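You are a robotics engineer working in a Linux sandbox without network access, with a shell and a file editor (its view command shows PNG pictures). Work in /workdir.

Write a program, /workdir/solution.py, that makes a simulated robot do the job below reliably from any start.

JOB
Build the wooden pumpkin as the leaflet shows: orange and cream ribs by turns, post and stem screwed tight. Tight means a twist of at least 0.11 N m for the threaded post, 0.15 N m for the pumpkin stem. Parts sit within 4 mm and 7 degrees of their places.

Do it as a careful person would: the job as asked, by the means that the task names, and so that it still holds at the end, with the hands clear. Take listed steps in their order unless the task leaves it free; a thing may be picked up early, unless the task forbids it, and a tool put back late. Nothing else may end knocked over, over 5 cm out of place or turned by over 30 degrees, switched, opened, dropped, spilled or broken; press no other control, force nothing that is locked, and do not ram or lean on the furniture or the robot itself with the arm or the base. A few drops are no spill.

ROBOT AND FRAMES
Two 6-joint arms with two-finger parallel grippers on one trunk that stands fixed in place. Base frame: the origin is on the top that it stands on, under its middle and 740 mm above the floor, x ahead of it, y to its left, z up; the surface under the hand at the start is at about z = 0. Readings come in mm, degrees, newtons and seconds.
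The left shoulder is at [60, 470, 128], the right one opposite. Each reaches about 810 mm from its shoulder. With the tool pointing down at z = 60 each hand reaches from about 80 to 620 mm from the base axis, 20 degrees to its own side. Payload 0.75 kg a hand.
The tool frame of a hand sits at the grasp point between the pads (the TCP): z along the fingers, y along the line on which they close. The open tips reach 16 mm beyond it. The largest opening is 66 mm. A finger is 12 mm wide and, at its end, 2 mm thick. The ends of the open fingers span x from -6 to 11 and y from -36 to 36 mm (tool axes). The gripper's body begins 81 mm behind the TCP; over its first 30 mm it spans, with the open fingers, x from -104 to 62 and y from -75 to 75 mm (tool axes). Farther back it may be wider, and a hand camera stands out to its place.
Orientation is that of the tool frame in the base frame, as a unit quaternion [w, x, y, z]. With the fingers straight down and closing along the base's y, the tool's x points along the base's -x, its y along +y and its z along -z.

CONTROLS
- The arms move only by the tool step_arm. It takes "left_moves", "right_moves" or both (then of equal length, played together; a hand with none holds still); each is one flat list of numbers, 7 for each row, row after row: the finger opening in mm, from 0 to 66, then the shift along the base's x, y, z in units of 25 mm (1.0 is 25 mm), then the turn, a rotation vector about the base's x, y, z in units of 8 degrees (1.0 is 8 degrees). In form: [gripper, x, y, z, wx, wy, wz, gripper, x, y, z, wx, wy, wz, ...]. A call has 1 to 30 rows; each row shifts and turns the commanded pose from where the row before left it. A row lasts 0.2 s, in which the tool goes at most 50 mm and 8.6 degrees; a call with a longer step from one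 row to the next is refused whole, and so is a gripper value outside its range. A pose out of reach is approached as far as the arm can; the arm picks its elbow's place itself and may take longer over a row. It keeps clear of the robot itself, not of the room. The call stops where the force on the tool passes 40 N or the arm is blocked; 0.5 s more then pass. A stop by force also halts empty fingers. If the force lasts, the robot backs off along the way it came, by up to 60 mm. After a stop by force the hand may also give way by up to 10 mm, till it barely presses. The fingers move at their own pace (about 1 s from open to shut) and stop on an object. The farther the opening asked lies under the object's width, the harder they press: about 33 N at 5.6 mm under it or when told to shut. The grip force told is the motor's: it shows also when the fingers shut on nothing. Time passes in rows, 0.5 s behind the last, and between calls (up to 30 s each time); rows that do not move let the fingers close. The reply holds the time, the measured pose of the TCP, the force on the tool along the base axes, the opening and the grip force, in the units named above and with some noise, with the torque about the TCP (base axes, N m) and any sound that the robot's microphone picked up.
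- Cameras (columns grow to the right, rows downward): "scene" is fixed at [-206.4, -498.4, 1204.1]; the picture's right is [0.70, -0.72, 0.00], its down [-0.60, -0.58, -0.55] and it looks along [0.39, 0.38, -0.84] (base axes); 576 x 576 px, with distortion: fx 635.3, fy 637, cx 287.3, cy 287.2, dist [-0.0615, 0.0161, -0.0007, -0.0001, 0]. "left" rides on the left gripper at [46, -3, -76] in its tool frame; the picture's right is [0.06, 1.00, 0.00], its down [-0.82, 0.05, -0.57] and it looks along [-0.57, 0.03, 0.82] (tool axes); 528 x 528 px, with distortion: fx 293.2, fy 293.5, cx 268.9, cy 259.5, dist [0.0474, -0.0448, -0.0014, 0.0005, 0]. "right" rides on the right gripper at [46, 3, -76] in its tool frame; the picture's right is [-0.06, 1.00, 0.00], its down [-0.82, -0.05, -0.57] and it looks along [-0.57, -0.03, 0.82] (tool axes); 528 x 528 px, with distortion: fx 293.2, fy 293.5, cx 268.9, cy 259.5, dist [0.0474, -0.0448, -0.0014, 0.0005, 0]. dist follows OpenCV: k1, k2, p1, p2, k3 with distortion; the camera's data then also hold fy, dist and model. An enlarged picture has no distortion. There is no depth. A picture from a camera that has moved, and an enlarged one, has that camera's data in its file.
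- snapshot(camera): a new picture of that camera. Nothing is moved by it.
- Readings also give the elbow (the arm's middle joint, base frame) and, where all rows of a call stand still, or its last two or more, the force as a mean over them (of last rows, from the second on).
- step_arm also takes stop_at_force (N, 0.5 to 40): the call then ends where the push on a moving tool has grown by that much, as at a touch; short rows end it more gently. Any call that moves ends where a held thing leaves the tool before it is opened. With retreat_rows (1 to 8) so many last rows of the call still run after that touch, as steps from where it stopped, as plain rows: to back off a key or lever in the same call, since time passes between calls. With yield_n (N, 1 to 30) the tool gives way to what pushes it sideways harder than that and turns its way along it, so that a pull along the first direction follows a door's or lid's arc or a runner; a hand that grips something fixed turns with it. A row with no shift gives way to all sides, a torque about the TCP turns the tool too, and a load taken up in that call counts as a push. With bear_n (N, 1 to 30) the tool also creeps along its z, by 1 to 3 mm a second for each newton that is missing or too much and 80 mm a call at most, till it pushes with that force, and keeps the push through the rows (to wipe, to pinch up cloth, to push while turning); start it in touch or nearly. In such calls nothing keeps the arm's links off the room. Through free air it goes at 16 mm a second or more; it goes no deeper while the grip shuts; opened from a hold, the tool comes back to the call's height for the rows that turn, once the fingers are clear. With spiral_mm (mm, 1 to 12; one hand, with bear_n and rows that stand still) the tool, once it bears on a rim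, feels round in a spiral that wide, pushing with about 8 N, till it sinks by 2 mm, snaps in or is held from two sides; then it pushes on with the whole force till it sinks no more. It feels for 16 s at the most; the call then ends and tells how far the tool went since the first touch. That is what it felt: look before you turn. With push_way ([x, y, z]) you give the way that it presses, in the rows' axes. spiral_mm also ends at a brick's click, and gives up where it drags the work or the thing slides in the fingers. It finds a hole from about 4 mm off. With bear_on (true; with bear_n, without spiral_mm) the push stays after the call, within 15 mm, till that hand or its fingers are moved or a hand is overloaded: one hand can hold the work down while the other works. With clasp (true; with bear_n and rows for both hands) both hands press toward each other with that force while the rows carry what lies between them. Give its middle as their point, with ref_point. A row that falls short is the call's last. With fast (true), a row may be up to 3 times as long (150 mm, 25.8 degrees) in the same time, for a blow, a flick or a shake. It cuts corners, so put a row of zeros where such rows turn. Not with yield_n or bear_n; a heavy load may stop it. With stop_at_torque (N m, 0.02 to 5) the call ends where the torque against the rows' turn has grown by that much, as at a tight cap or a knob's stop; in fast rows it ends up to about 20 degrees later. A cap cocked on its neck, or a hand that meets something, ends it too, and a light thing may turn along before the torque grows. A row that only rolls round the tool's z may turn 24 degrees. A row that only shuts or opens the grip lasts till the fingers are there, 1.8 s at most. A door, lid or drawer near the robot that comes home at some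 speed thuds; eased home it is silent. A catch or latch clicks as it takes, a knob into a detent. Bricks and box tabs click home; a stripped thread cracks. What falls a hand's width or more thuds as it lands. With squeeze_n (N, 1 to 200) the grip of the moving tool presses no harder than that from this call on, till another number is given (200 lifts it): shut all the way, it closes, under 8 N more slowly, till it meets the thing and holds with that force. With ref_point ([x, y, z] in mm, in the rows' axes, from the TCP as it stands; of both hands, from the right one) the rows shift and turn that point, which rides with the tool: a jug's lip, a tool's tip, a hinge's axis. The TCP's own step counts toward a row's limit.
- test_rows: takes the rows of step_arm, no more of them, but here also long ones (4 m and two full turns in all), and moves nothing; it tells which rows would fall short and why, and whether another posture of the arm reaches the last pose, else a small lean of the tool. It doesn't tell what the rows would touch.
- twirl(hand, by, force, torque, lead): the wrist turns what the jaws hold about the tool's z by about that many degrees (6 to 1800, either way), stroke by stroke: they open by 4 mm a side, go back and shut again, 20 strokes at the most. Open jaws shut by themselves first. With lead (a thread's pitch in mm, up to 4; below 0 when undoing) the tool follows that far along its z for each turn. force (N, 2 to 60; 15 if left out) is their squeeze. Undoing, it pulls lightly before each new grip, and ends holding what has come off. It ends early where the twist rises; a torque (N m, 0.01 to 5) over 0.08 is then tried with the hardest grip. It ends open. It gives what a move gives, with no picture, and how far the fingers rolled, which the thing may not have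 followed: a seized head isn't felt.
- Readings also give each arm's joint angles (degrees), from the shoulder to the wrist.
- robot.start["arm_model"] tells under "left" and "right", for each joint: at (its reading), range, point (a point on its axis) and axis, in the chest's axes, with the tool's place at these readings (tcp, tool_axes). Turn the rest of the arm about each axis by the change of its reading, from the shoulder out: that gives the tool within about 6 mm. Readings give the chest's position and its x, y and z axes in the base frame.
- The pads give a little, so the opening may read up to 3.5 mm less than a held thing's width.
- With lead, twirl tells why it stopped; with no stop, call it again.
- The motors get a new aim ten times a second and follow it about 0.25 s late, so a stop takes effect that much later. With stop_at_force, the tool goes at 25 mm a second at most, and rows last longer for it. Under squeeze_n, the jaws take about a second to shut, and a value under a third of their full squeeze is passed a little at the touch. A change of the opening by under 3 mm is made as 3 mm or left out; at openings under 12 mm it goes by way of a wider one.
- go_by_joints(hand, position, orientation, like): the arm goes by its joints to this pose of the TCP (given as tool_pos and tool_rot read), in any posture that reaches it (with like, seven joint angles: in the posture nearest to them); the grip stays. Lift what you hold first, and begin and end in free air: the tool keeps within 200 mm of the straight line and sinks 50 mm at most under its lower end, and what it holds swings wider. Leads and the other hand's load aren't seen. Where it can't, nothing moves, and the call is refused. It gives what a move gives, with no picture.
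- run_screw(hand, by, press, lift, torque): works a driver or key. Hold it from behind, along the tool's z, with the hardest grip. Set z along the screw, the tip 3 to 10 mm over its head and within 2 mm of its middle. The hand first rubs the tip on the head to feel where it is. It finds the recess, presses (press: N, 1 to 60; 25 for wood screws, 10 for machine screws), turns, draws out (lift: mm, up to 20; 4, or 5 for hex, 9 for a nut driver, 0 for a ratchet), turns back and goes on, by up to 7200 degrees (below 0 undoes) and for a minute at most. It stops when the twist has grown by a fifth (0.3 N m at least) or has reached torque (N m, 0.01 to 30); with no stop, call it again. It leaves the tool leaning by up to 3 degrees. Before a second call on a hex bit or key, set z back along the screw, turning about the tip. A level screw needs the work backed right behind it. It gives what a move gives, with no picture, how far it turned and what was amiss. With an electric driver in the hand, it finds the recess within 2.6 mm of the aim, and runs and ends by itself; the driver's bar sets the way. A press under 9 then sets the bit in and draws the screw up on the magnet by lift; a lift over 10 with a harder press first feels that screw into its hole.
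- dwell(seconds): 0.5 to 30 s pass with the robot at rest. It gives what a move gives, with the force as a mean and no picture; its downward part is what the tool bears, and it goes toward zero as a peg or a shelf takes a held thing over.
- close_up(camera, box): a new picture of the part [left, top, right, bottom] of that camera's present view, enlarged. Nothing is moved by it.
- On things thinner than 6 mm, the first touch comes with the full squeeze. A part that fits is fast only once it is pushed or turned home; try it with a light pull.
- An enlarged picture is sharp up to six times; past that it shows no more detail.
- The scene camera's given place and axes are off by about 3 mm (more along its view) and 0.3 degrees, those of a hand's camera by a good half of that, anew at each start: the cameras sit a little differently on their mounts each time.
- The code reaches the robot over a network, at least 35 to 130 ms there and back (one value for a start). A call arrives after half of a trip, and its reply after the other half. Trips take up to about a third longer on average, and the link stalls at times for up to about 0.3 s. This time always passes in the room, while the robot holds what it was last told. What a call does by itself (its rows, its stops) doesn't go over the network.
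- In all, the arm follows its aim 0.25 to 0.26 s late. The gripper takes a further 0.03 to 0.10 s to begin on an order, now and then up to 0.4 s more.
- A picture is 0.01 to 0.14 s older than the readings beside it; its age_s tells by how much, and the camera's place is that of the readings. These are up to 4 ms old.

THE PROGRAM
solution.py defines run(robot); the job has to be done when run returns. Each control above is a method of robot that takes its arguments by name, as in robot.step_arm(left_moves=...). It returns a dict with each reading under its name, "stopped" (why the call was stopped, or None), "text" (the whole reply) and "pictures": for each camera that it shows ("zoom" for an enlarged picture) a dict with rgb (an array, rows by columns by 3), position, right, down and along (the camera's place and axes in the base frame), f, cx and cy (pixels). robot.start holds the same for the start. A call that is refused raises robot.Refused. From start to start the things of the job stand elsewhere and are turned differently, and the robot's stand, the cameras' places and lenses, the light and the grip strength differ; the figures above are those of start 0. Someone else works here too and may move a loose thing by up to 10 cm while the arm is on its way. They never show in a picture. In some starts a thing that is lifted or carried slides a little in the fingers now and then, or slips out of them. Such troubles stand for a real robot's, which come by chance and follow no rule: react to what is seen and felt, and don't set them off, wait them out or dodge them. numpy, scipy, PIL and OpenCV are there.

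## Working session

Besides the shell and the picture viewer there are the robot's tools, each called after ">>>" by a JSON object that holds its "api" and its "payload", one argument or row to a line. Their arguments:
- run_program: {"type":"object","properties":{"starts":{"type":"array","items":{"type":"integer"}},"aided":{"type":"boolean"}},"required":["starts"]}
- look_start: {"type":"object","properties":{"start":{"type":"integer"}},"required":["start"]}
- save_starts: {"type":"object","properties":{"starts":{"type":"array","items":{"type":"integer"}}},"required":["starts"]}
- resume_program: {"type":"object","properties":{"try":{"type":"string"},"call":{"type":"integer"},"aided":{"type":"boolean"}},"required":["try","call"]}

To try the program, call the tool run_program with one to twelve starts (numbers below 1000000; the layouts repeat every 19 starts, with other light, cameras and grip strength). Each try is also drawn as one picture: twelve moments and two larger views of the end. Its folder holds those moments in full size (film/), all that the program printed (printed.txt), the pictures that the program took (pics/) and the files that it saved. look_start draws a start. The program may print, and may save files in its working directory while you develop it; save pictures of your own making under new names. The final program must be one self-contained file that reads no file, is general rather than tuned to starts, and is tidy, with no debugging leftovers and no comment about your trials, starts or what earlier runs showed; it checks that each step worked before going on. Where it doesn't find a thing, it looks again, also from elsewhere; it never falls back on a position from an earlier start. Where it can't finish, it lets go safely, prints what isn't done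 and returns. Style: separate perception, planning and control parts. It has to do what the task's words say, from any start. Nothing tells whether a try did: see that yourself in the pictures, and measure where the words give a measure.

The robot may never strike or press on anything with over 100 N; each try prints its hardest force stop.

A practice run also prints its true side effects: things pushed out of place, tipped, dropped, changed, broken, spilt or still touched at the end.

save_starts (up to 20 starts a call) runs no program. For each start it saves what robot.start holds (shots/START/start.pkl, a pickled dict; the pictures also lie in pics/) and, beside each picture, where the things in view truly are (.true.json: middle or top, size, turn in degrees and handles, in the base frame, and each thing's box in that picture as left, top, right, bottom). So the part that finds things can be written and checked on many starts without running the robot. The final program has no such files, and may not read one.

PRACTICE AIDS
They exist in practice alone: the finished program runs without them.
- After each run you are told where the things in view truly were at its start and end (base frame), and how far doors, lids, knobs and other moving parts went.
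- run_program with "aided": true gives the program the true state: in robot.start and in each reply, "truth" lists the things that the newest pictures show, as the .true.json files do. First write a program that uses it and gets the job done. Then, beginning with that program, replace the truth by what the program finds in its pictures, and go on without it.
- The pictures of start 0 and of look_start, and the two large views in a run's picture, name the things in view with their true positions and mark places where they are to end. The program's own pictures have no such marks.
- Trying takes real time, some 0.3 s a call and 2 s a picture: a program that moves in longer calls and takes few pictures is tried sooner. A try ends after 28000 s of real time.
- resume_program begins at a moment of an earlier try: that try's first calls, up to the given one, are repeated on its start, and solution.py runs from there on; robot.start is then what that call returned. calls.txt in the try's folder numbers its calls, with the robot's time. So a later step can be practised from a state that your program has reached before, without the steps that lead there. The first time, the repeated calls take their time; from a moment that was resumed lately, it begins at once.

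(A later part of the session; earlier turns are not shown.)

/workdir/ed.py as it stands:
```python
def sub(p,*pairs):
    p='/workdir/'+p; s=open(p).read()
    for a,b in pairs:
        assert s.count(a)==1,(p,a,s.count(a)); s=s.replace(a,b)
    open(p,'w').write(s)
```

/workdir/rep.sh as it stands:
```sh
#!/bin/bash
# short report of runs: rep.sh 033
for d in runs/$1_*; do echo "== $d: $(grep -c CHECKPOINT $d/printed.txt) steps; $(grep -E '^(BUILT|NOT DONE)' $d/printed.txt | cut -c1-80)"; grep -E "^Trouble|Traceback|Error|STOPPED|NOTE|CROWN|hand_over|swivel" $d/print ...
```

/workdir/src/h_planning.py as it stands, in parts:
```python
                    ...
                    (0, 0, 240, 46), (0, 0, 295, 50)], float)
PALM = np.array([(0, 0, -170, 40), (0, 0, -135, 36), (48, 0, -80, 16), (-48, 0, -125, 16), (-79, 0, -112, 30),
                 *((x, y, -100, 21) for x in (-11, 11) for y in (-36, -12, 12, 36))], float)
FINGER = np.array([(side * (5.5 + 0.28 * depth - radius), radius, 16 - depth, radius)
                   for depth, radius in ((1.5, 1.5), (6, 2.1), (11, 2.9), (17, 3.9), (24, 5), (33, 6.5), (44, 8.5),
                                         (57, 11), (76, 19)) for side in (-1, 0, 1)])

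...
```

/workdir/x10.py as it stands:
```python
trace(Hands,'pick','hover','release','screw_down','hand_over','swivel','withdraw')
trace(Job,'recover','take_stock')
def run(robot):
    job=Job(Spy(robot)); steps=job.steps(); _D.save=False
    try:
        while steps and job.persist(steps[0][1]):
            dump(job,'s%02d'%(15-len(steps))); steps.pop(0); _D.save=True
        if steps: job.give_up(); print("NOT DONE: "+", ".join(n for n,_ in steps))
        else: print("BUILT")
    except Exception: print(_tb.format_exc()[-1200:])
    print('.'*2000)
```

View /workdir/m.png

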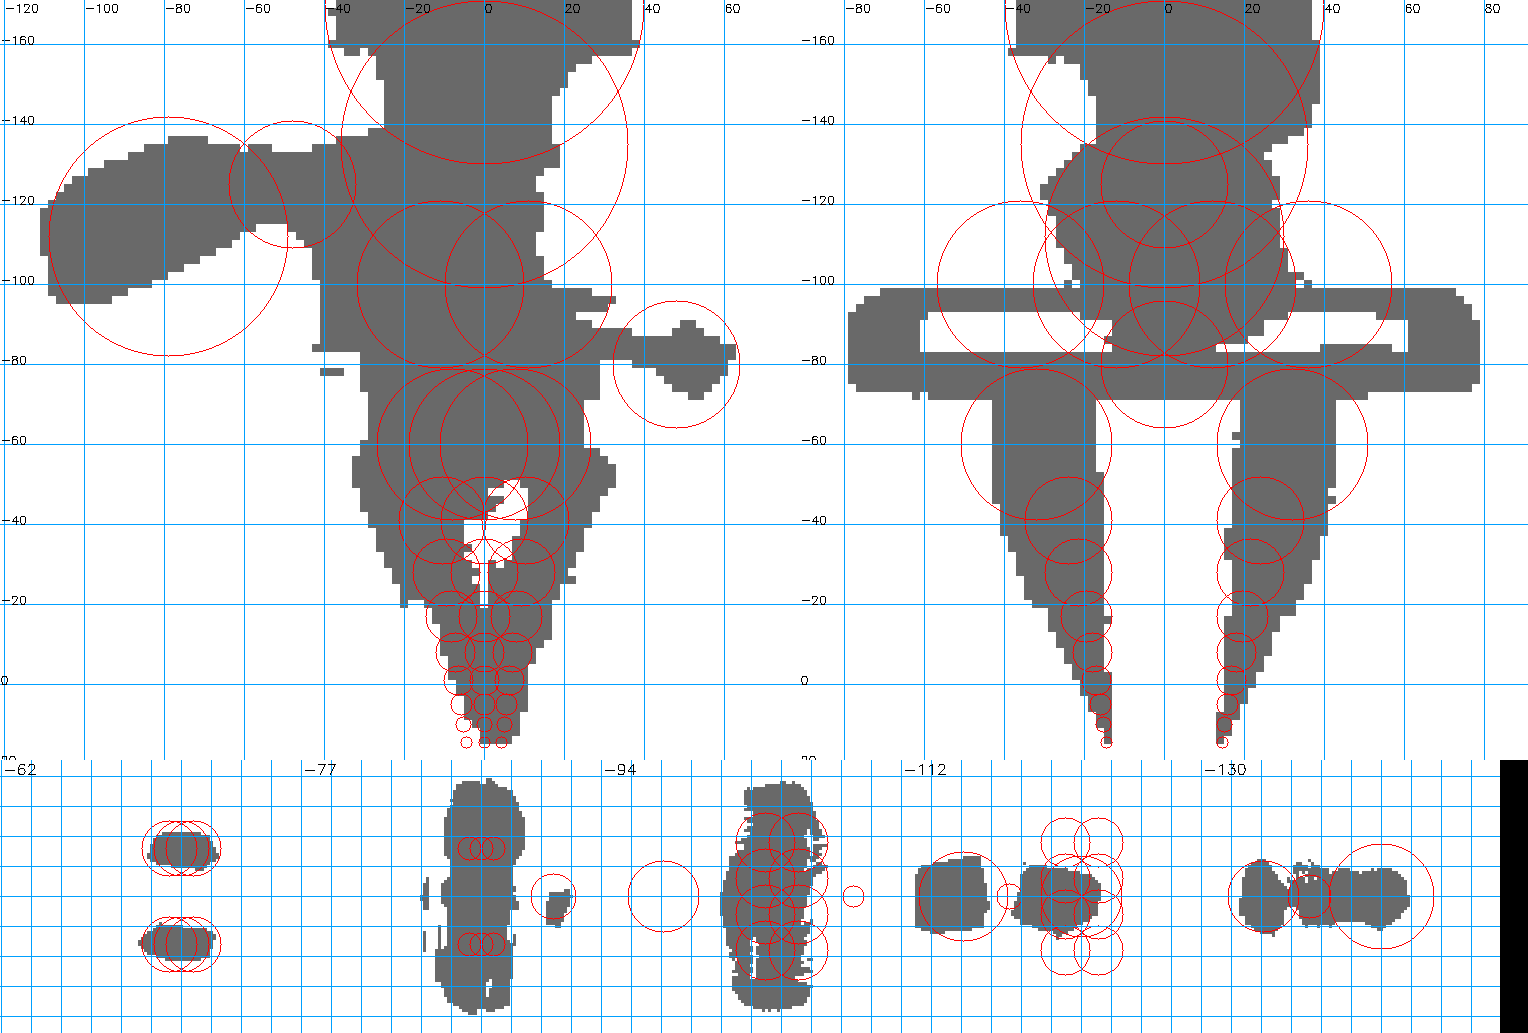

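```bash
cd /workdir && cat > e1.py <<'EOF'
from ed import sub
sub('src/h_planning.py',('''PALM = np.array([(0, 0, -170, 40), (0, 0, -135, 36), (48, 0, -80, 16), (-48, 0, -125, 16), (-79, 0, -112, 30),
                 *((x, y, -100, 21) for x in (-11, 11) for y in (-36, -12, 12, 36))], float)
FINGER = np.array([(side * (5.5 + 0.28 * depth - radius), radius, 16 - depth, radius)
                   for depth, radius in ((1.5, 1.5), (6, 2.1), (11, 2.9), (17, 3.9), (24, 5), (33, 6.5), (44, 8.5),
                                         (57, 11), (76, 19)) for side in (-1, 0, 1)])''','''PALM = np.array([(0, 0, -170, 42), (-8, 0, -122, 36), (49, 0, -81, 18), (-58, 0, -124, 25),
                 *((-89, y, -113, 27) for y in (-10, 10)),
                 *((x, y, -88, 21) for x in (-15, 13) for y in (-63, -38, -13, 13, 38, 63))], float)
FINGER = np.array([(side * (6 + 0.33 * depth - radius), radius, 16 - depth, radius)
                   for depth, radius in ((1.5, 1.5), (6, 2.2), (11, 3.2), (17, 4.4), (24, 5.8), (33, 7.6), (44, 9.8),
                                         (57, 12.4), (75, 16)) for side in (-1, 0, 1)])'''))
EOF
python3 e1.py; awk '/CHECKPOINT s10/{f=1} f' runs/033_start10/printed.txt | grep -v -E " fit |NOTE|confirm" | uniq | cut -c1-150 | head -42; echo;  grep -v -E "NOTE|calib" runs/033_start4/printed.txt | uniq | awk '/CHECKPOINT s00/{f=1} f' | sed -E 's/(left|right|cam)\[[^]]*\]//g' | cut -c1-170 | head -48
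```

```text
[904  1113s cpu  65] CHECKPOINT s10 call 904
[904  1113s cpu  65]    ROUTE stem [('right', 0.9, [0.0, 0.0, 25.0], 10)]
[904  1113s cpu  65] pick stem
[918  1131s cpu  66]    took 22.4 24.9
[925  1139s cpu  66] hover right post
[931  1154s cpu  67]    gauge [ 0.65  3.22 14.8 ] [ 0.4   0.4  -0.07] sup 0.84 [-0.26 -0.77  1.09 -0.95  0.36 -0.  ]
[938  1159s cpu  67]    gauge [ 0.65 -0.15 16.84] [-0.19  0.63  0.19] sup 0.84 [-0.22 -0.74  1.12 -1.    0.29  0.26]
[948  1166s cpu  68]    gauge [0.75 1.12 6.3 ] [-0.03  0.7  -0.3 ] sup 0.84 [-0.35 -0.7   1.4  -0.9   0.39  0.44]
[958  1177s cpu  68]    pressed 6.8 calls 10 [5.1 9.7 8.4] [0.25 0.62 0.57 0.08 0.05 0.43]
[961  1177s cpu  69]    gauge [-0.16 -0.18 -6.87] [ 0.81  0.88 -0.51] sup 0.84 [-0.53 -0.75  1.47 -0.98  0.7   0.51]
[961  1177s cpu  69] release right
[967  1182s cpu  70]    gauge [ -0.11  -0.13 -11.91] [0.19 0.62 0.  ] sup 0.82
[967  1182s cpu  70]    OFFSEAT stem [-0.1  -0.14 -0.91  0.19  0.62  0.  ]
[970  1182s cpu  71]    gauge [  0.52  -0.13 -24.25] [-0.56  0.19 -0.69] sup 0.96
[970  1182s cpu  71]    CROWN 3.3
[970  1182s cpu  71] screw_down stem post
[997  1222s cpu  72]    gauge [ 0.35  0.47 -5.66] [-1.2   0.83  0.01] sup 0.80
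[1020  1249s cpu  72]    stroke 0.063 friction 0.117 calls 16 gap 22.7
[1024  1254s cpu  73]    gauge [-0.09  0.65 -7.12] [ 0.82 -0.28  0.01] sup 0.75
[1049  1283s cpu  73]    stroke 0.058 friction 0.117 calls 17 gap 22.9
[1054  1289s cpu  74]    gauge [-0.02  0.63 -8.53] [-0.16  0.62  0.01] sup 0.82
[1074  1313s cpu  74]    stroke 0.053 friction 0.117 calls 16 gap 22.4
[1079  1319s cpu  74]    gauge [ 0.23  0.61 -9.25] [-0.64  1.17  0.01] sup 0.81
[1098  1342s cpu  74]    stroke 0.059 friction 0.117 calls 17 gap 22.3
[1102  1347s cpu  75]    gauge [ 0.37  0.59 -9.34] [-2.44  1.86  0.03] sup 0.80
[1124  1371s cpu  75] STOPPED step_arm stopped in row 1 (right hand): the held thing left the tool; the commanded pose is now the measured one
[1124  1371s cpu  75] TROUBLE in screw_down : the right arm stopped: stopped in row 1 (right hand): the held thing left the tool; the commanded pose i
Trouble: the right arm stopped: stopped in row 1 (right hand): the held thing left the tool; the commanded pose is now the measured one.
[1124  1371s cpu  75] recover
[1124  1371s cpu  75] withdraw left
[1124  1371s cpu  75] withdraw right
[1129  1382s cpu  75] take_stock
[1133  1382s cpu  76]    gauge [  2.9   -3.09 -26.66] [-0.97 -0.61 -2.32] sup 0.90
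[1133  1382s cpu  76]    CROWN 1.7
[1133  1382s cpu  76] screw_down stem post
[1159  1415s cpu  78]    gauge [  1.85  -1.27 -11.18] [-0.95  1.08  0.  ] sup 0.77
[1168  1426s cpu  78] STOPPED step_arm stopped in row 3 (right hand): the held thing left the tool; the commanded pose is now the measured one
[1168  1426s cpu  78] TROUBLE in screw_down : the right arm stopped: stopped in row 3 (right hand): the held thing left the tool; the commanded pose i
Trouble: the right arm stopped: stopped in row 3 (right hand): the held thing left the tool; the commanded pose is now the measured one.
[1168  1426s cpu  78] recover
[1168  1426s cpu  78] withdraw left
[1168  1426s cpu  78] withdraw right

[ 51   118s cpu  21] CHECKPOINT s00 call 51
[ 51   118s cpu  21]    ROUTE post [('left', 1.9, [0.0, 0.0, 114.0], 30)]
[ 51   118s cpu  21] pick post
[ 53   124s cpu  22]   fit f0053_43 rack:0.83 rib:0.83 rib:0.74 rib:0.84 rib:0.87 post:0.89 | long rack[ 1.3  0.9  0.   0.  -0.  -0. ] orange rib[-0.3  0.  -0.1 -0.1  0.2
[ 57   134s cpu  22]   fit f0057_44 rack:0.86 rib:0.00 rib:0.68 rib:0.83 rib:0.91 post:0.83 | long rack[ 0.1  1.   0.   0.  -0.   0.2] orange rib[ 0.1 -0.  -0.1  0.3 -0.5
[ 62   140s cpu  22]    took 18.4 24.8
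[ 69   147s cpu  22] hover left base
[ 70   151s cpu  23] STOPPED step_arm stopped in row 11 (left hand): the held thing left the tool; the commanded pose is now the measured one
[ 70   151s cpu  23] TROUBLE in hover : the post slipped out of the left hand
Trouble: the post slipped out of the left hand.
[ 70   151s cpu  23] recover
[ 70   151s cpu  23] withdraw left
[ 71   152s cpu  23] withdraw right
[ 73   157s cpu  23] take_stock
[ 74   157s cpu  23]   fit f0074_45 base:0.94 | 
[ 74   157s cpu  23]    confirm scene base True [227.15 -51.31  24.  ] 0
[ 75   157s cpu  23]   fit f0075_46 rack:0.94 rib:0.93 rib:0.92 rib:0.91 rib:0.93 | long rack[-1.4 -1.8  0.   0.  -0.  -0.2]
[ 75   157s cpu  23]    confirm scene long rack True [377.99 338.95  -0.  ] 0
[ 76   157s cpu  23]   fit f0076_47 rack:0.72 rib:0.91 rib:0.92 rib:0.90 rib:0.86 | cream rib[ 0.1 -0.  -0.1 -0.1 -0.6  0. ]
[ 76   157s cpu  23]    confirm scene short rack True [ 472.42 -265.02    0.  ] 0
[ 77   157s cpu  23]   fit f0077_48 block:0.88 leaf:0.84 leaf:0.85 | leaf[ 0.  -0.1  0.  -1.5  2.8  0.1] leaf[ 0.1  0.   0.  -1.4  2.9  0. ]
[ 77   157s cpu  23]    confirm scene leaf block True [ 137.18 -279.86   -0.  ] 0
[ 78   157s cpu  23]   fit f0078_49 crown:0.90 | crown[ 0.1  0.1 -0.  -0.   0.  13.9]
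[ 78   157s cpu  23]   fit f0078_50 crown:0.90 | 
[ 78   157s cpu  23]    confirm scene crown True [305.57 137.23  21.  ] 180
[ 79   157s cpu  23]   fit f0079_51 stem:0.86 | stem[ 0.1  0.1  0.  -0.   0.   6. ]
[ 79   157s cpu  23]    confirm scene stem True [ 214.7  -219.23    0.  ] 0
[ 81   157s cpu  24]   fit f0081_52 rack:0.93 rib:0.75 rib:0.86 rib:0.91 rib:0.85 post:0.07 | 
[ 82   157s cpu  24]   fit f0082_53 post:0.94 | post[-0.   0.8  1.4  0.5 -0.  -0. ]
[ 82   157s cpu  24]   fit f0082_54 post:0.80 | post[-0.   0.9 -2.4 -1.5  0.   0. ]
[ 82   157s cpu  24]    confirm scene post True [337.52 158.6   10.  ] 90
[ 82   157s cpu  24]    ROUTE post [('left', 6.2, [8.0, 0.0, 45.0], 60)]
[ 82   157s cpu  24] pick post
[ 85   165s cpu  24]   fit f0085_55 post:0.93/0.93 | post[-0.3 -0.6 -0.4  0.  -0.2 -0. ]
[ 89   168s cpu  24]   fit f0089_56 post:0.95/0.86 | post[-0.6 -0.9  0.2 -0.3  0.2 -0. ]
[ 95   176s cpu  24]    took 18.6 24.5
[101   182s cpu  24] hover left base
[103   189s cpu  24] STOPPED step_arm stopped in row 9 (left hand): the held thing left the tool; the commanded pose is now the measured one
[103   189s cpu  24] TROUBLE in hover : the post slipped out of the left hand
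Trouble: the post slipped out of the left hand.
[103   189s cpu  24] recover
[103   189s cpu  24] withdraw left
[104   190s cpu  24] withdraw right
[106   197s cpu  25] take_stock
[107   197s cpu  25]   fit f0107_57 base:0.92 | 
[107   197s cpu  25]    confirm scene base True [226.56 -51.46  24.  ] 0
[108   197s cpu  25]   fit f0108_58 rack:0.94 rib:0.93 rib:0.92 rib:0.92 rib:0.92 | long rack[ 0.8  0.6 -0.   0.  -0.   0. ]
[108   197s cpu  25]    confirm scene long rack True [377.07 338.54  -0.  ] 0
```

```bash
cd /workdir && wc -l src/*.py dbg.py x10.py mk.sh rep.sh && cat src/a_math.py src/b_shapes.py src/c_kit.py
```

```text
    89 src/a_math.py
   155 src/b_shapes.py
    44 src/c_kit.py
   285 src/d_vision.py
   117 src/e_search.py
   135 src/f_world.py
   110 src/g_kinematics.py
   211 src/h_planning.py
   229 src/i_control.py
   233 src/j_eyes.py
   126 src/k_cell.py
   373 src/l_hands.py
   130 src/m_job.py
    10 src/z_run.py
   108 dbg.py
    11 x10.py
     3 mk.sh
     3 rep.sh
  2372 total
import copy
import itertools
from collections import namedtuple
from functools import partial

import cv2
import numpy as np
from scipy.ndimage import minimum_filter1d
from scipy.optimize import least_squares, linear_sum_assignment
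from scipy.spatial.transform import Rotation

# =====================================================================================
# Rigid motions. A pose is a 4 x 4 matrix; lengths are in mm, angles in degrees.
# =====================================================================================

DEG = np.pi / 180
UP = np.array([0.0, 0.0, 1.0])
TWIST_UNITS = np.array([1, 1, 1, DEG, DEG, DEG])


def pose(rotation=np.eye(3), place=(0, 0, 0)):
    result = np.eye(4)
    result[:3, :3] = rotation
    result[:3, 3] = place
    return result


def shift(x=0.0, y=0.0, z=0.0):
    return pose(place=(x, y, z))


def turn(x=0.0, y=0.0, z=0.0):
    """The turn by a rotation vector."""
    return pose(cv2.Rodrigues(np.array([x, y, z], float) * DEG)[0])


def from_twist(twist):
    return shift(*twist[:3]) @ turn(*twist[3:])


def to_twist(motion):
    return np.r_[motion[:3, 3], Rotation.from_matrix(motion[:3, :3]).as_rotvec() / DEG]


def inverse(motion):
    return pose(motion[:3, :3].T, -motion[:3, :3].T @ motion[:3, 3])


def carry(motion, points):
    return np.asarray(points, float) @ motion[:3, :3].T + motion[:3, 3]


def unit(vectors):
    vectors = np.asarray(vectors, float)
    return vectors / (np.linalg.norm(vectors, axis=-1, keepdims=True) + 1e-12)


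def length(vectors):
    return np.linalg.norm(vectors, axis=-1)


def squared_up(matrix):
    """The rotation nearest to a matrix of rounded axes."""
    u, _, vt = np.linalg.svd(matrix)
    return u @ vt


def bearing(vector):
    return np.arctan2(vector[1], vector[0]) / DEG


def wrap(angle, period=360.0):
    return (angle + period / 2) % period - period / 2


def angle_between(a, b):
    return np.arccos(np.clip(unit(a) @ unit(b), -1, 1)) / DEG


def tilt(motion):
    return angle_between(motion[:3, 2], UP)


def upright(motion, height=None):
    """The same pose stood upright, and at this height if one is given."""
    x, y, z = motion[:3, 3]
    return shift(x, y, z if height is None else height) @ turn(z=bearing(motion[:3, 0]))


# =====================================================================================
# Shapes of the kit's parts
# =====================================================================================

class Section:
    """A flat outline with the signed distance to it (negative inside)."""
    MARGIN = 45.0

    def __init__(self, outline):
        outline = np.asarray(outline, float)
        self.step = max(0.25, np.ptp(outline, axis=0).max() / 600)
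        self.low = outline.min(0) - self.MARGIN
        self.high = outline.max(0) + self.MARGIN
        columns, rows = np.ceil((self.high - self.low) / self.step).astype(int) + 1
        inside = np.zeros((rows, columns), np.uint8)
        cv2.fillPoly(inside, [np.round((outline - self.low) / self.step * 16).astype(np.int32)], 1, shift=4)
        self.field = self.step * (cv2.distanceTransform(1 - inside, cv2.DIST_L2, 5)
                                  - cv2.distanceTransform(inside, cv2.DIST_L2, 5) + inside)

    def distance(self, a, b):
        ca, cb = np.clip(a, self.low[0], self.high[0]), np.clip(b, self.low[1], self.high[1])
        rows = np.rint((cb - self.low[1]) / self.step).astype(int)
        columns = np.rint((ca - self.low[0]) / self.step).astype(int)
        near, beyond = self.field[rows, columns], np.hypot(a - ca, b - cb)
        return np.where(beyond > 0, np.maximum(beyond + self.MARGIN, np.hypot(near, beyond)), near)


def along_outline(outline, spacing, closed=True):
    """Points spread along an anticlockwise outline, with its direction and outward normal there."""
    outline = np.asarray(outline, float)
    points, directions = [], []
    for start, end in zip(outline if closed else outline[:-1], np.roll(outline, -1, 0)):
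        count = max(1, round(length(end - start) / spacing))
        points += [start + (end - start) * (k + 0.5) / count for k in range(count)]
        directions += [unit(end - start)] * count
    directions = np.array(directions)
    return np.array(points), directions, np.c_[directions[:, 1], -directions[:, 0]]


class Shape:
    """A solid as points on its edges. Each has a direction, the normals of two faces and a kind."""
    SMOOTH, SHARP, HOLE, OPENING = range(4)

    def __init__(self):
        self.points, self.directions, self.normal_a, self.normal_b = (np.zeros((0, 3)) for _ in range(4))
        self.kinds = np.zeros(0, int)
        self.skin = np.zeros((0, 3))
        self.facets = []

    def add_edges(self, points, directions, normal_a, normal_b, kind):
        for name, values in (("points", points), ("directions", directions),
                             ("normal_a", normal_a), ("normal_b", normal_b)):
            setattr(self, name, np.r_[getattr(self, name), np.broadcast_to(values, points.shape)])
        self.kinds = np.r_[self.kinds, np.full(len(points), kind)]

    def add_hole(self, outline, place, spacing=2.0, kind=HOLE):
        """The rim of a dark hole, or of an opening that light may show through, in the xy plane of `place`."""
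        points, directions, normals = along_outline(outline, spacing)
        raised = [np.c_[values, np.zeros(len(values))] for values in (points, directions, normals)]
        rotation = place[:3, :3].T
        self.add_edges(carry(place, raised[0]), raised[1] @ rotation, UP @ rotation,
                       raised[2] @ rotation, kind)

    def finish(self, corners):
        self.low, self.high = corners.min(0), corners.max(0)
        self.middle = (self.low + self.high) / 2
        self.radius = length(corners - self.middle).max()


class Prism(Shape):
    """An anticlockwise outline drawn out from `near` to `far`; `axes` are its two axes and the third one."""

    def __init__(self, outline, near, far, axes=np.eye(3), spacing=3.0):
        super().__init__()
        outline = np.asarray(outline, float)
        self.section, self.axes, self.near, self.far = Section(outline), np.asarray(axes, float), near, far

        def place(flat, depth=0.0):
            return np.c_[flat, np.broadcast_to(depth, len(flat))] @ self.axes

        points, directions, normals = along_outline(outline, spacing)
        for depth, side in ((near, -1), (far, 1)):
            self.add_edges(place(points, depth), place(directions), side * self.axes[2], place(normals), self.SHARP)
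        sides = unit(np.roll(outline, -1, 0) - outline)
        outward = np.c_[sides[:, 1], -sides[:, 0]]
        for part in np.arange(0.5, 2 * round((far - near) / 2 / spacing + 0.49)):
            depth = near + (far - near) * part / (2 * round((far - near) / 2 / spacing + 0.49))
            self.add_edges(place(outline, depth), self.axes[2], place(outward), place(np.roll(outward, 1, 0)),
                           self.SMOOTH)
        front, back = place(outline, near), place(outline, far)
        self.facets = [front[None], back[None], np.stack([front, np.roll(front, -1, 0), np.roll(back, -1, 0), back], 1)]
        grid = np.mgrid[tuple(slice(a, b, spacing) for a, b in zip(outline.min(0), outline.max(0)))].reshape(2, -1).T
        self.skin = place(grid[self.section.distance(*grid.T) < -1.5], (near + far) / 2)
        self.finish(np.r_[front, back])

    def distance(self, points):
        a, b, c = np.moveaxis(points @ self.axes.T, -1, 0)
        flat, deep = self.section.distance(a, b), np.maximum(self.near - c, c - self.far)
        return np.where((flat > 0) & (deep > 0), np.hypot(flat, deep), np.maximum(flat, deep))


class Lathe(Shape):
    """A profile of (radius, height) points, from the bottom to the top, turned about z."""

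    def __init__(self, profile, spacing=3.0, sides=48):
        super().__init__()
        profile = np.asarray(profile, float)
        self.section = Section(np.r_[profile, profile[::-1] * [-1, 1]])

        def spin(flat, angles):
            flat = np.atleast_2d(flat)[:, None]
            return np.stack(np.broadcast_arrays(flat[..., 0] * np.cos(angles), flat[..., 0] * np.sin(angles),
                                                flat[..., 1]), -1).reshape(-1, 3)

        angles = np.arange(sides) * 2 * np.pi / sides
        points, directions, normals = along_outline(profile, spacing, closed=False)
        self.add_edges(spin(points, angles), spin(directions, angles), spin(normals, angles - np.pi / sides),
                       spin(normals, angles + np.pi / sides), self.SMOOTH)
        ways = unit(np.diff(profile, axis=0))
        outward = np.r_[[[0, -1]], np.c_[ways[:, 1], -ways[:, 0]], [[0, 1]]]
        for corner, below, above in zip(profile, outward, outward[1:]):
            count = max(16, round(2 * np.pi * corner[0] / spacing))
            ring = np.arange(count) * 2 * np.pi / count
            self.add_edges(spin(corner, ring), spin([1, 0], ring + np.pi / 2), spin(below, ring), spin(above, ring),
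                           self.SHARP if below @ above < 0.5 else self.SMOOTH)
        rings = spin(profile, angles[::2]).reshape(len(profile), -1, 3)
        beside = np.roll(rings, -1, 1)
        self.facets = [rings, np.stack([rings[:-1], beside[:-1], beside[1:], rings[1:]], 2).reshape(-1, 4, 3)]
        self.skin = spin(points * [0.6, 1], angles[::8])
        self.finish(rings.reshape(-1, 3))

    def distance(self, points):
        return self.section.distance(np.hypot(points[..., 0], points[..., 1]), points[..., 2])


def rectangle(x0, x1, y0, y1):
    return np.array([(x0, y0), (x1, y0), (x1, y1), (x0, y1)], float)


def circle(radius, corners=24):
    angles = np.arange(corners) * 2 * np.pi / corners
    return radius * np.c_[np.cos(angles), np.sin(angles)]


def rounded_block(size_x, size_y, height, corner=8.0):
    arcs = [np.sign(arc[1]) * [size_x / 2 - corner, size_y / 2 - corner] + arc
            for arc in (np.roll(circle(corner, 12), -3 * k, 0)[:4] for k in range(4))]
    return Prism(np.concatenate(arcs), 0, height, spacing=5.0)


def plate(outline, spacing):
    """A 6 mm thick part that stands in its own xz plane."""
    return Prism(outline, -3, 3, axes=[(1, 0, 0), (0, 0, 1), (0, -1, 0)], spacing=spacing)


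# =====================================================================================
# The kit. Ribs and leaves have their origin on the tenon's shoulder and x pointing outward,
# the base has its origin in the middle of its top, and all else in the middle of its foot.
# =====================================================================================

BASE_TOP, SLOT_RADIUS, STUD_HEIGHT = 24.0, 70.0, 14.0
POST_WOOD, POST_HEIGHT = 126.0, 150.0
CROWN_SEAT, CROWN_HEIGHT, CROWN_RECESS, LEAF_RADIUS = 118.0, 21.0, 8.0, 21.0
RIB_TENON, LEAF_TENON = 16.0, 12.0
HOLDER_TOP, HOLDER_PITCH, POST_FOOT = 22.0, 44.0, 6.0
THREAD_TRAVEL, LEAFLET_HEIGHT = 5.5, 240.0
POST_TWIST, STEM_TWIST = 0.11, 0.15

BASE = Lathe([(97.4, -BASE_TOP + 1), (97.4, 0)], spacing=5.0)
for _slot in range(8):
    BASE.add_hole(rectangle(SLOT_RADIUS - 14.3, SLOT_RADIUS + 14.3, -3.3, 3.3), turn(z=45 * _slot))
STUD = Lathe([(3.9, 0), (3.9, STUD_HEIGHT - 1), (2.9, STUD_HEIGHT)], spacing=1.5, sides=24)
POST = Lathe([(10, 0), (10, 23), (8.7, 28), (10, 33), (10, 88), (8.7, 93), (10, 98), (10, POST_WOOD)], spacing=2.0)
POST_STUD = Lathe([(3.9, POST_WOOD), (3.9, POST_HEIGHT - 1), (2.9, POST_HEIGHT)], spacing=1.5, sides=24)
CROWN = Lathe([(25.5, CROWN_RECESS), (25.5, 0), (27.5, 0), (28.9, 1.4), (28.9, CROWN_HEIGHT - 1.2),
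               (27.7, CROWN_HEIGHT)], spacing=2.0)
for _face in (shift(z=CROWN_HEIGHT), shift(z=CROWN_RECESS) @ turn(x=180)):
    CROWN.add_hole(circle(4.6), _face, kind=Shape.OPENING)
    for _slot in range(2):
        CROWN.add_hole(rectangle(LEAF_RADIUS - 4.9, LEAF_RADIUS + 4.9, -3.3, 3.3), _face @ turn(z=180 * _slot),
                       spacing=1.0, kind=Shape.OPENING)
STEM = Lathe([(12.2, 0), (12.2, 11), (10.3, 28), (7.8, 44)], spacing=1.5)
RIB = plate([
    (13, -15.6), (13.9, -14.7), (13.9, 0.2), (22.1, 6), (29.1, 13.4), (34.6, 22.1), (38.7, 31.6), (41.4, 41.3),
    (42.7, 51.5), (42.9, 61.8), (41.9, 72.1), (39.7, 82), (36.1, 91.6), (31.3, 100.4), (25, 108.3), (17.9, 115),
    (9.5, 120.6), (0, 125), (-10, 127.5), (-20.3, 127.8), (-30, 124.4), (-36.6, 115.8), (-46.9, 115.8),
    (-46.9, 123.2), (-49, 125.8), (-56, 125.8), (-56, 100.4), (-35, 102.8), (-25.2, 103.5), (-14.5, 103),
    (-4.5, 100), (3.8, 93.8), (10.1, 85.1), (14.3, 75.2), (16.4, 64.9), (16.6, 54.1), (15.3, 43.4), (12.4, 32.8),
    (7.9, 22.8), (2.1, 13.6), (-5.1, 5.9), (-13.9, -0.3), (-13.9, -14.7), (-13, -15.6)], spacing=2.5)
LEAF = plate([
    (3.5, -12), (4.5, -11), (4.5, 0), (6.6, 0), (15.1, 13.8), (18.3, 10.7), (21.6, 1.4), (26.2, 9.8), (25.8, 14.6),
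    (35.7, 10.4), (37.6, 13.8), (49.2, 15.3), (41.4, 20.8), (41.2, 24.6), (32.1, 27.6), (43.6, 32.9), (41.2, 36),
    (45.6, 47.1), (34.1, 44.1), (31.3, 47.2), (24.7, 37.1), (22.9, 45.4), (19.4, 46), (14.5, 55.2), (11.3, 43.3),
    (7.7, 41.8), (10.9, 31.4), (6.1, 32.4), (-2.3, 28.9), (6.1, 24.6), (8.7, 21), (-3.9, 7.5), (-5.6, 0),
    (-4.5, 0), (-4.5, -11), (-3.5, -12)], spacing=1.5)
LONG_RACK, SHORT_RACK = rounded_block(100, 220, HOLDER_TOP), rounded_block(100, 180, HOLDER_TOP)
LEAF_BLOCK = rounded_block(60, 90, HOLDER_TOP)
```

```bash
cd /workdir && cat src/l_hands.py
```

```text
# =====================================================================================
# Planning: which hands take a part to its place, and how they hold it
# =====================================================================================

Leg = namedtuple("Leg", "cost arm grasp")
LIFT, HOVER = 30.0, 16.0


class Planner:
    """Chooses arms and grasps. A route is the legs that a part passes through, from hand to hand."""

    def __init__(self, world, arms, random):
        self.world, self.arms, self.random = world, arms, random

    def hold(self, arm, part, grasp, places, rise):
        """The best way for an arm to hold a part by a grasp at one of the places."""
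        hold = clear_hold(holds(arm.chain, part.kind, [grasp], places, rise)[0], arm.chain,
                          self.world.bodies(without=[part]), least=1.0)
        if hold is None:
            raise Trouble(f"the {arm.side} hand has no room to hold the {part.name}")
        return hold

    def legs(self, part, grasps, places, rise, most=15):
        """The best arms and grasps that hold a part at one of the places."""
        bodies = self.world.bodies(without=[part])
        options = [(grasp.cost + choices[0].cost, arm, choices) for arm in self.arms
                   for grasp, choices in zip(grasps, holds(arm.chain, part.kind, grasps, places, rise)) if choices]
        found = ((arm, clear_hold(choices, arm.chain, bodies)) for _, arm, choices in sorted(options, key=first))
        legs = (Leg(hold.cost + hold.grasp.cost, arm, hold.grasp) for arm, hold in found if hold)
        return sorted(itertools.islice(legs, most), key=first)

    def direct(self, part, places):
        """The best arm and grasp that take a part from where it is to one of the places."""
        kind, bodies, options = part.kind, self.world.bodies(without=[part]), []
        for arm in self.arms:
            picks = holds(arm.chain, kind, kind.grasps, [part.world()], LIFT)
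            puts = holds(arm.chain, kind, kind.grasps, places, kind.depth + HOVER)
            options += [(grasp.cost + pick[0].cost + put[0].cost, arm, grasp, pick, put)
                        for grasp, pick, put in zip(kind.grasps, picks, puts) if pick and put]
        best = Leg(np.inf, None, None)
        for least, arm, grasp, *ends in sorted(options, key=first):
            if least < best.cost:
                ends = [clear_hold(choices, arm.chain, bodies) for choices in ends]
                if all(ends):
                    best = min(best, Leg(grasp.cost + ends[0].cost + ends[1].cost, arm, grasp), key=first)
        return best

    def meeting(self, part, giver, taker):
        """The taker's grasp and both arms' postures for passing a part from one leg to the next, if that can be."""
        bodies = self.world.bodies(without=[part])
        spaces = [Space(leg.arm.chain, opening_for(leg.grasp), bodies, ()) for leg in (giver, taker)]
        grasps = (taker.grasp._replace(place=spin @ taker.grasp.place) for spin in part.kind.turns[::3])
        for taken in (grasp for grasp in grasps if leave_room(giver.grasp, grasp)):
            for postures in meetings(giver.arm.chain, giver.grasp, taker.arm.chain, taken, self.random):
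                balls = [arm_balls(space.chain, joints[0], space.opening) for space, joints in zip(spaces, postures)]
                limbs = len(UPPER_ARM) + len(FOREARM)
                if (min(gaps(balls[0][:limbs], balls[1]), gaps(balls[0], balls[1][:limbs])) > Space.MARGIN
                        and all(space.clearance(joints).min() > 30 for space, joints in zip(spaces, postures))):
                    return taken, *postures
        return None

    def route(self, part, places, holder):
        """The shortest route that takes a part to one of the places, from where it is or from the arm that holds it."""
        kind, rise = part.kind, part.kind.depth + HOVER
        if holder:
            picks = [Leg(0.0, holder, holder.held_grasp())]
            choices = holds(holder.chain, kind, [picks[0].grasp], places, rise)[0]
            if clear_hold(choices, holder.chain, self.world.bodies(without=[part]), least=1.0):
                return picks
        else:
            leg = self.direct(part, places)
            if leg.arm:
                return [leg]
            picks = self.legs(part, kind.grasps, [part.world()], LIFT)
        puts = self.legs(part, kind.grasps, places, rise)
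        vias = [Leg(10 + grasp.cost / 4, arm, grasp) for arm in self.arms for grasp in kind.grasps[::1 + len(kind.grasps) // 60]]
        routes = [*itertools.product(picks, puts), *itertools.product(picks, vias, puts)]
        known = {}

        def passable(giver, taker):
            key = id(giver), id(taker)
            if key not in known:
                known[key] = giver.arm is not taker.arm and self.meeting(part, giver, taker) is not None
            return known[key]

        for route in sorted(routes, key=lambda legs: sum(leg.cost for leg in legs)):
            if all(map(passable, route, route[1:])):
                return route
        raise Trouble(f"no hand can take the {part.name} to its place")


# =====================================================================================
# Control: picking a part up and putting it in its place
# =====================================================================================

class Hands(Cell):
    """Handles one part at a time. A seat is a part's pose in the frame of the thing that takes it."""
    STROKE = 160.0
    NUDGES = (0, 0), (0, 0), (1.5, 0), (-1.5, 0), (0, 1.5), (0, -1.5)

    def __init__(self, robot):
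        super().__init__(robot)
        self.planner = Planner(self.world, self.arms, self.random)

    def inspect(self, arm, part, near):
        """Go and look at a part with the arm's camera."""
        for joints in self.vantages(arm, thinned(part.points(), 30), near)[:2]:
            self.travel(arm, joints)
            if self.eyes.look_at(arm, part):
                return
        self.miss(part)

    def miss(self, part):
        self.world.lose(part)
        raise Trouble(f"the {part.name} is not where it was")

    def close_in(self, arm, tool):
        """Bring the open fingers straight on to a pose of the tool."""
        arm.settle(tool @ BACK_OFF, within=2.0)
        arm.slide(tool @ shift(z=-6))
        arm.glide(tool[:3, 3])
        if carry(tool, FINGERTIPS)[2] < 3:
            arm.touch_down()

    def reach_for(self, arm, part, grasp):
        """Bring the open fingers round a part."""
        self.inspect(arm, part, self.planner.hold(arm, part, grasp, [part.world()], LIFT).joints[1])
        hold = self.planner.hold(arm, part, grasp, [part.world()], LIFT)
        tool = inverse(part.world()) @ hold.place @ grasp.place
        arm.grip(opening_for(grasp))
        self.travel(arm, hold.joints[1])
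        if not self.eyes.look_at(arm, part):
            self.miss(part)
        self.close_in(arm, part.world() @ tool)

    def pick(self, part, leg):
        arm = leg.arm
        self.reach_for(arm, part, leg.grasp)
        arm.take(part, leg.grasp)
        arm.glide(arm.tool.world()[:3, 3] + 18 * UP, within=3.0, free=False)
        arm.slide(shift(z=LIFT - 18) @ arm.tool.world())

    def hand_over(self, part, leg):
        """Pass a part from the hand that holds it to the other one."""
        giver, taker = self.other(leg.arm), leg.arm
        meeting = self.planner.meeting(part, Leg(0.0, giver, giver.held_grasp()), leg)
        if meeting is None:
            raise Trouble(f"the hands can't meet at the {part.name}")
        grasp, giving, taking = meeting
        self.travel(giver, giving[0])
        taker.grip(opening_for(grasp))
        self.travel(taker, taking[1])
        for back in (BACK_OFF, shift(z=-30)):
            fit = self.eyes.gauge(part, part, carry(part.world(), grasp.place[:3, 3]))
            if fit.support(part.body) < 0.45:
                raise Trouble(f"the {part.name} does not show in the {giver.side} hand")
            taker.settle(part.world() @ grasp.place @ back, within=1.5)
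        taker.slide(part.world() @ grasp.place @ shift(z=-6))
        taker.glide(carry(part.world(), grasp.place[:3, 3]))
        taker.take(part, grasp)
        giver.let_go()
        giver.slide(giver.tool.world() @ BACK_OFF @ BACK_OFF)

    def fetch(self, part, places):
        """Get a part into a hand that can take it to one of the places. Gives that arm."""
        if self.world.carrier(part) in self.world.missing:
            raise Trouble(f"the {part.name} is not to be seen")
        holder = self.eyes.holder(part)
        route = self.planner.route(part, places, holder)
        if not holder:
            self.pick(part, route[0])
        for leg in route[1:]:
            self.hand_over(part, leg)
        return route[-1].arm

    def watch(self, arm, target):
        """Take the other arm to where it sees the lower end of the held part from the side."""
        watcher, part = self.other(arm), arm.part
        points = part.points()
        points = np.r_[thinned(points[points[:, 2] < points[:, 2].min() + 35], 20), target + 6 * np.eye(3)]
        swept = np.r_[arm.balls(), arm.balls() - [0, 0, 40, 0], arm.balls() + [0, 0, 40, 0]]
        across = arm.tool.world()[:3, 1]
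        vantages = self.vantages(watcher, points, watcher.joints, swept,
                                 lambda ways: 0.6 * np.abs(ways @ across) + 0.4 * length(ways[:, :2]))
        if len(vantages):
            watcher.grip(OPEN)
            self.travel(watcher, vantages[0])

    def offset(self, part, onto, seat):
        """Where the part's tip is from the mouth of its place."""
        return carry(part.world(), part.kind.tip) - carry(onto.world() @ seat, part.kind.tip) - part.kind.depth * UP

    def aim(self, arm, onto, seat, gap):
        """Bring the held part's tip right over its place, `gap` above it, by the joints' readings."""
        kind = arm.part.kind
        arm.settle(shift(z=kind.depth + gap) @ onto.world() @ seat @ inverse(arm.in_hand()),
                   carry(arm.in_hand(), kind.tip))

    def gauge(self, part, onto, seat, loose=()):
        """Measure a part against its place. Tells how well the part shows, up to 1."""
        mouth = carry(shift(z=part.kind.depth) @ onto.world() @ seat, part.kind.tip)
        fit = self.eyes.gauge(part, onto, mouth, loose)
        carrier = self.world.carrier(onto)
        if fit.support(*(thing.body for thing in self.world.group(carrier) if thing is not part)) < 0.4:
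            self.eyes.undo(fit)
            raise Trouble(f"the {carrier.name} is not where it was")
        return fit.support(part.body)

    def align(self, arm, onto, seat, gap, within):
        """Aim till the cameras confirm it."""
        part = arm.part
        for _ in range(4):
            if self.gauge(part, onto, seat) < 0.45:
                raise Trouble(f"the {part.name} does not show in the {arm.side} hand")
            offset = self.offset(part, onto, seat)
            turned = to_twist(part.world() @ inverse(onto.world() @ seat))[3:]
            if length(offset[:2]) < within and abs(offset[2] - gap) < max(1.5, gap / 3) and np.abs(turned).max() < 1.2:
                return
            self.aim(arm, onto, seat, gap)

    def hover(self, arm, onto, seats):
        """Bring the held part over one of the seats. Gives that seat."""
        part, kind = arm.part, arm.part.kind
        hold = self.planner.hold(arm, part, arm.held_grasp(), [onto.world() @ seat for seat in seats], kind.depth + HOVER)
        seat = inverse(onto.world()) @ hold.place
        self.travel(arm, hold.joints[2])
        self.watch(arm, carry(shift(z=kind.depth) @ hold.place, kind.tip))
        self.align(arm, onto, seat, HOVER, within=2.0)
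        return seat

    def press_in(self, arm, onto, seat):
        """Lower the held part, steering its tip, till it stops; tell how deep it has gone."""
        part = arm.part
        tip = carry(arm.in_hand(), part.kind.tip)
        for _ in range(50):
            x, y, gap = self.offset(part, onto, seat)
            if gap < -2.5:
                arm.creep((0, 0, -3), tip)
            elif gap > 1 and np.hypot(x, y) > 0.9 + 0.3 * max(gap - 3, 0):
                arm.creep((-x, -y, np.clip(3 - gap, -2, 1)), tip, free=gap > 2)
            else:
                arm.creep((-x, -y, -2), tip)
            if arm.overtravel() > (5 if gap > -3 else 7):
                break
        return -self.offset(part, onto, seat)[2]

    def insert(self, arm, onto, seat):
        """Put the held part in. Where it meets a rim, lift it and try again, then also a little to each side."""
        part, depth = arm.part, arm.part.kind.entry
        for nudge in self.NUDGES:
            arm.ease()
            self.aim(arm, onto, seat, 5)
            self.gauge(part, onto, seat)
            if self.press_in(arm, onto, seat @ shift(*nudge)) > depth - 2:
                self.gauge(part, onto, seat)
                if -self.offset(part, onto, seat)[2] > depth - 2:
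                    return
        raise Trouble(f"the {part.name} does not go in")

    def release(self, arm, frame):
        """Leave the held part on a frame, or on the table."""
        arm.ease()
        arm.part.frame.attach(frame)
        arm.let_go()
        arm.slide(arm.tool.world() @ BACK_OFF)

    def off_seat(self, part, onto, seat):
        """How far the cameras show a part to be from a seat, in mm and degrees."""
        part.frame.parent, part.frame.local = onto.frame, seat
        if self.gauge(part, onto, seat, loose=[part]) < 0.45:
            self.miss(part)
        return to_twist(inverse(seat) @ part.frame.local)

    def check_seated(self, part, onto, seat):
        off = self.off_seat(part, onto, seat)
        if length(off[:3]) > 3 or length(off[3:]) > 5.5:
            self.world.unmount(part)
            raise Trouble(f"the {part.name} does not sit right")

    def mount(self, part, onto, seats):
        """Put a part in one of the seats; a screw only as far as it goes without turning."""
        arm = self.fetch(part, [onto.world() @ seat for seat in seats])
        seat = self.hover(arm, onto, seats)
        self.insert(arm, onto, seat)
        self.release(arm, onto.frame)
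        self.check_seated(part, onto, shift(z=part.kind.depth - part.kind.entry) @ seat)
        self.world.mounted[part] = seat

    def reach_down(self, part):
        """Bring a hand upright round a part, with room to turn. Gives the arm and its grasp."""
        legs = self.planner.legs(part, [grasp for grasp in part.kind.grasps if grasp.cost == 0], [part.world()], LIFT)
        if not legs:
            raise Trouble(f"no hand reaches the {part.name} from above")
        _, arm, grasp = legs[0]
        if gaps(self.other(arm).balls(), np.array([[*carry(part.world(), grasp.place[:3, 3]) + 130 * UP, 130]])) < 0:
            self.park(self.other(arm))
        self.reach_for(arm, part, grasp)
        return arm, grasp

    def stroke(self, arm, friction, goal, snug):
        """Turn the gripped part till the wrist is at its end, the goal is reached or the fingers may have slipped.

        Gives the highest twist that the part has borne.
        """
        twists = [0.1 * snug]
        while arm.command[5] < self.STROKE and sum(twist > 0.11 for twist in twists) < 4:
            step = 20 if max(twists[-2:]) < 0.08 else 4
            twists.append(arm.roll(min(arm.command[5] + step, self.STROKE), step=8) - friction)
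            if np.mean(twists[-2:]) > goal:
                break
        return np.convolve(twists, [0.5, 0.5]).max()

    def screw_down(self, part, onto, twist):
        """Turn a mounted part stroke by stroke, till it has borne well over the twist."""
        seat, goal, borne = self.world.mounted[part], twist + 0.07, []
        arm, grasp = self.reach_down(part)
        arm.roll(-self.STROKE)
        friction = np.mean([arm.roll(arm.command[5] + 4) for _ in range(8)][1:])
        while len(borne) < 12 and max(borne, default=0) < goal and sum(value > 0.11 for value in borne) < 4:
            snug = max(borne, default=0) > 0.08
            arm.roll(-40 if snug else -self.STROKE)
            self.gauge(part, onto, seat, loose=[part])
            tool = upright(part.world()) @ grasp.place
            arm.settle(tool @ turn(z=bearing((inverse(tool) @ arm.tool.world())[:3, 0])), within=0.7)
            arm.grip(0.0)
            arm.creep((0, 0, -3))
            borne.append(self.stroke(arm, friction, goal, snug))
            arm.ease()
            arm.grip(opening_for(grasp))
        arm.slide(arm.tool.world() @ BACK_OFF)
        if max(borne) < twist + 0.02 or self.off_seat(part, onto, seat)[2] > 2.5:
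            raise Trouble(f"the {part.name} does not come tight")

    def swivel(self, part, by):
        """Turn a mounted part by some degrees about its upright axis."""
        arm, grasp = self.reach_down(part)
        arm.grip(0.0)
        goal = arm.read[5] - by
        for _ in range(3):
            arm.roll(arm.command[5] + goal - arm.read[5], step=4)
        arm.grip(opening_for(grasp))
        arm.slide(arm.tool.world() @ BACK_OFF)

    def withdraw(self, arm):
        """Take a hand off whatever it was at."""
        if arm.part and not arm.holding():
            self.world.lose(arm.part)
            arm.part = None
        arm.ease()
        if not arm.part and arm.opening < arm.gap + 1 < OPEN - 3:
            arm.grip(min(OPEN, arm.gap + 20))
        if self.space(arm).clearance(arm.joints)[0] < 12:
            arm.slide(shift(z=LIFT) @ arm.tool.world() if arm.part else arm.tool.world() @ BACK_OFF)

    def put_back(self, arm):
        """Return the held part to its holder."""
        part = arm.part
        self.insert(arm, part.holder, self.hover(arm, part.holder, [part.home]))
        self.release(arm, part.holder.frame)

    def set_down(self, arm):
        """Lower the held part on to a free spot of the table and let it go."""
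        part, spots = arm.part, ground_spots(*Eyes.TABLE, 60)
        for body in self.world.bodies(without=[part]):
            spots = spots[body.shape.distance(carry(inverse(body.world()), spots)) > part.body.shape.radius]
        rest = pose(part.world()[:3, :3], (part.world()[2, 3] - part.points()[:, 2].min() + 3) * UP)
        hold = self.planner.hold(arm, part, arm.held_grasp(),
                                 [shift(*spot) @ turned for spot in spots for turned in spun(rest, 90)], LIFT)
        self.travel(arm, hold.joints[2])
        arm.slide(hold.place @ hold.grasp.place)
        self.release(arm, None)
```

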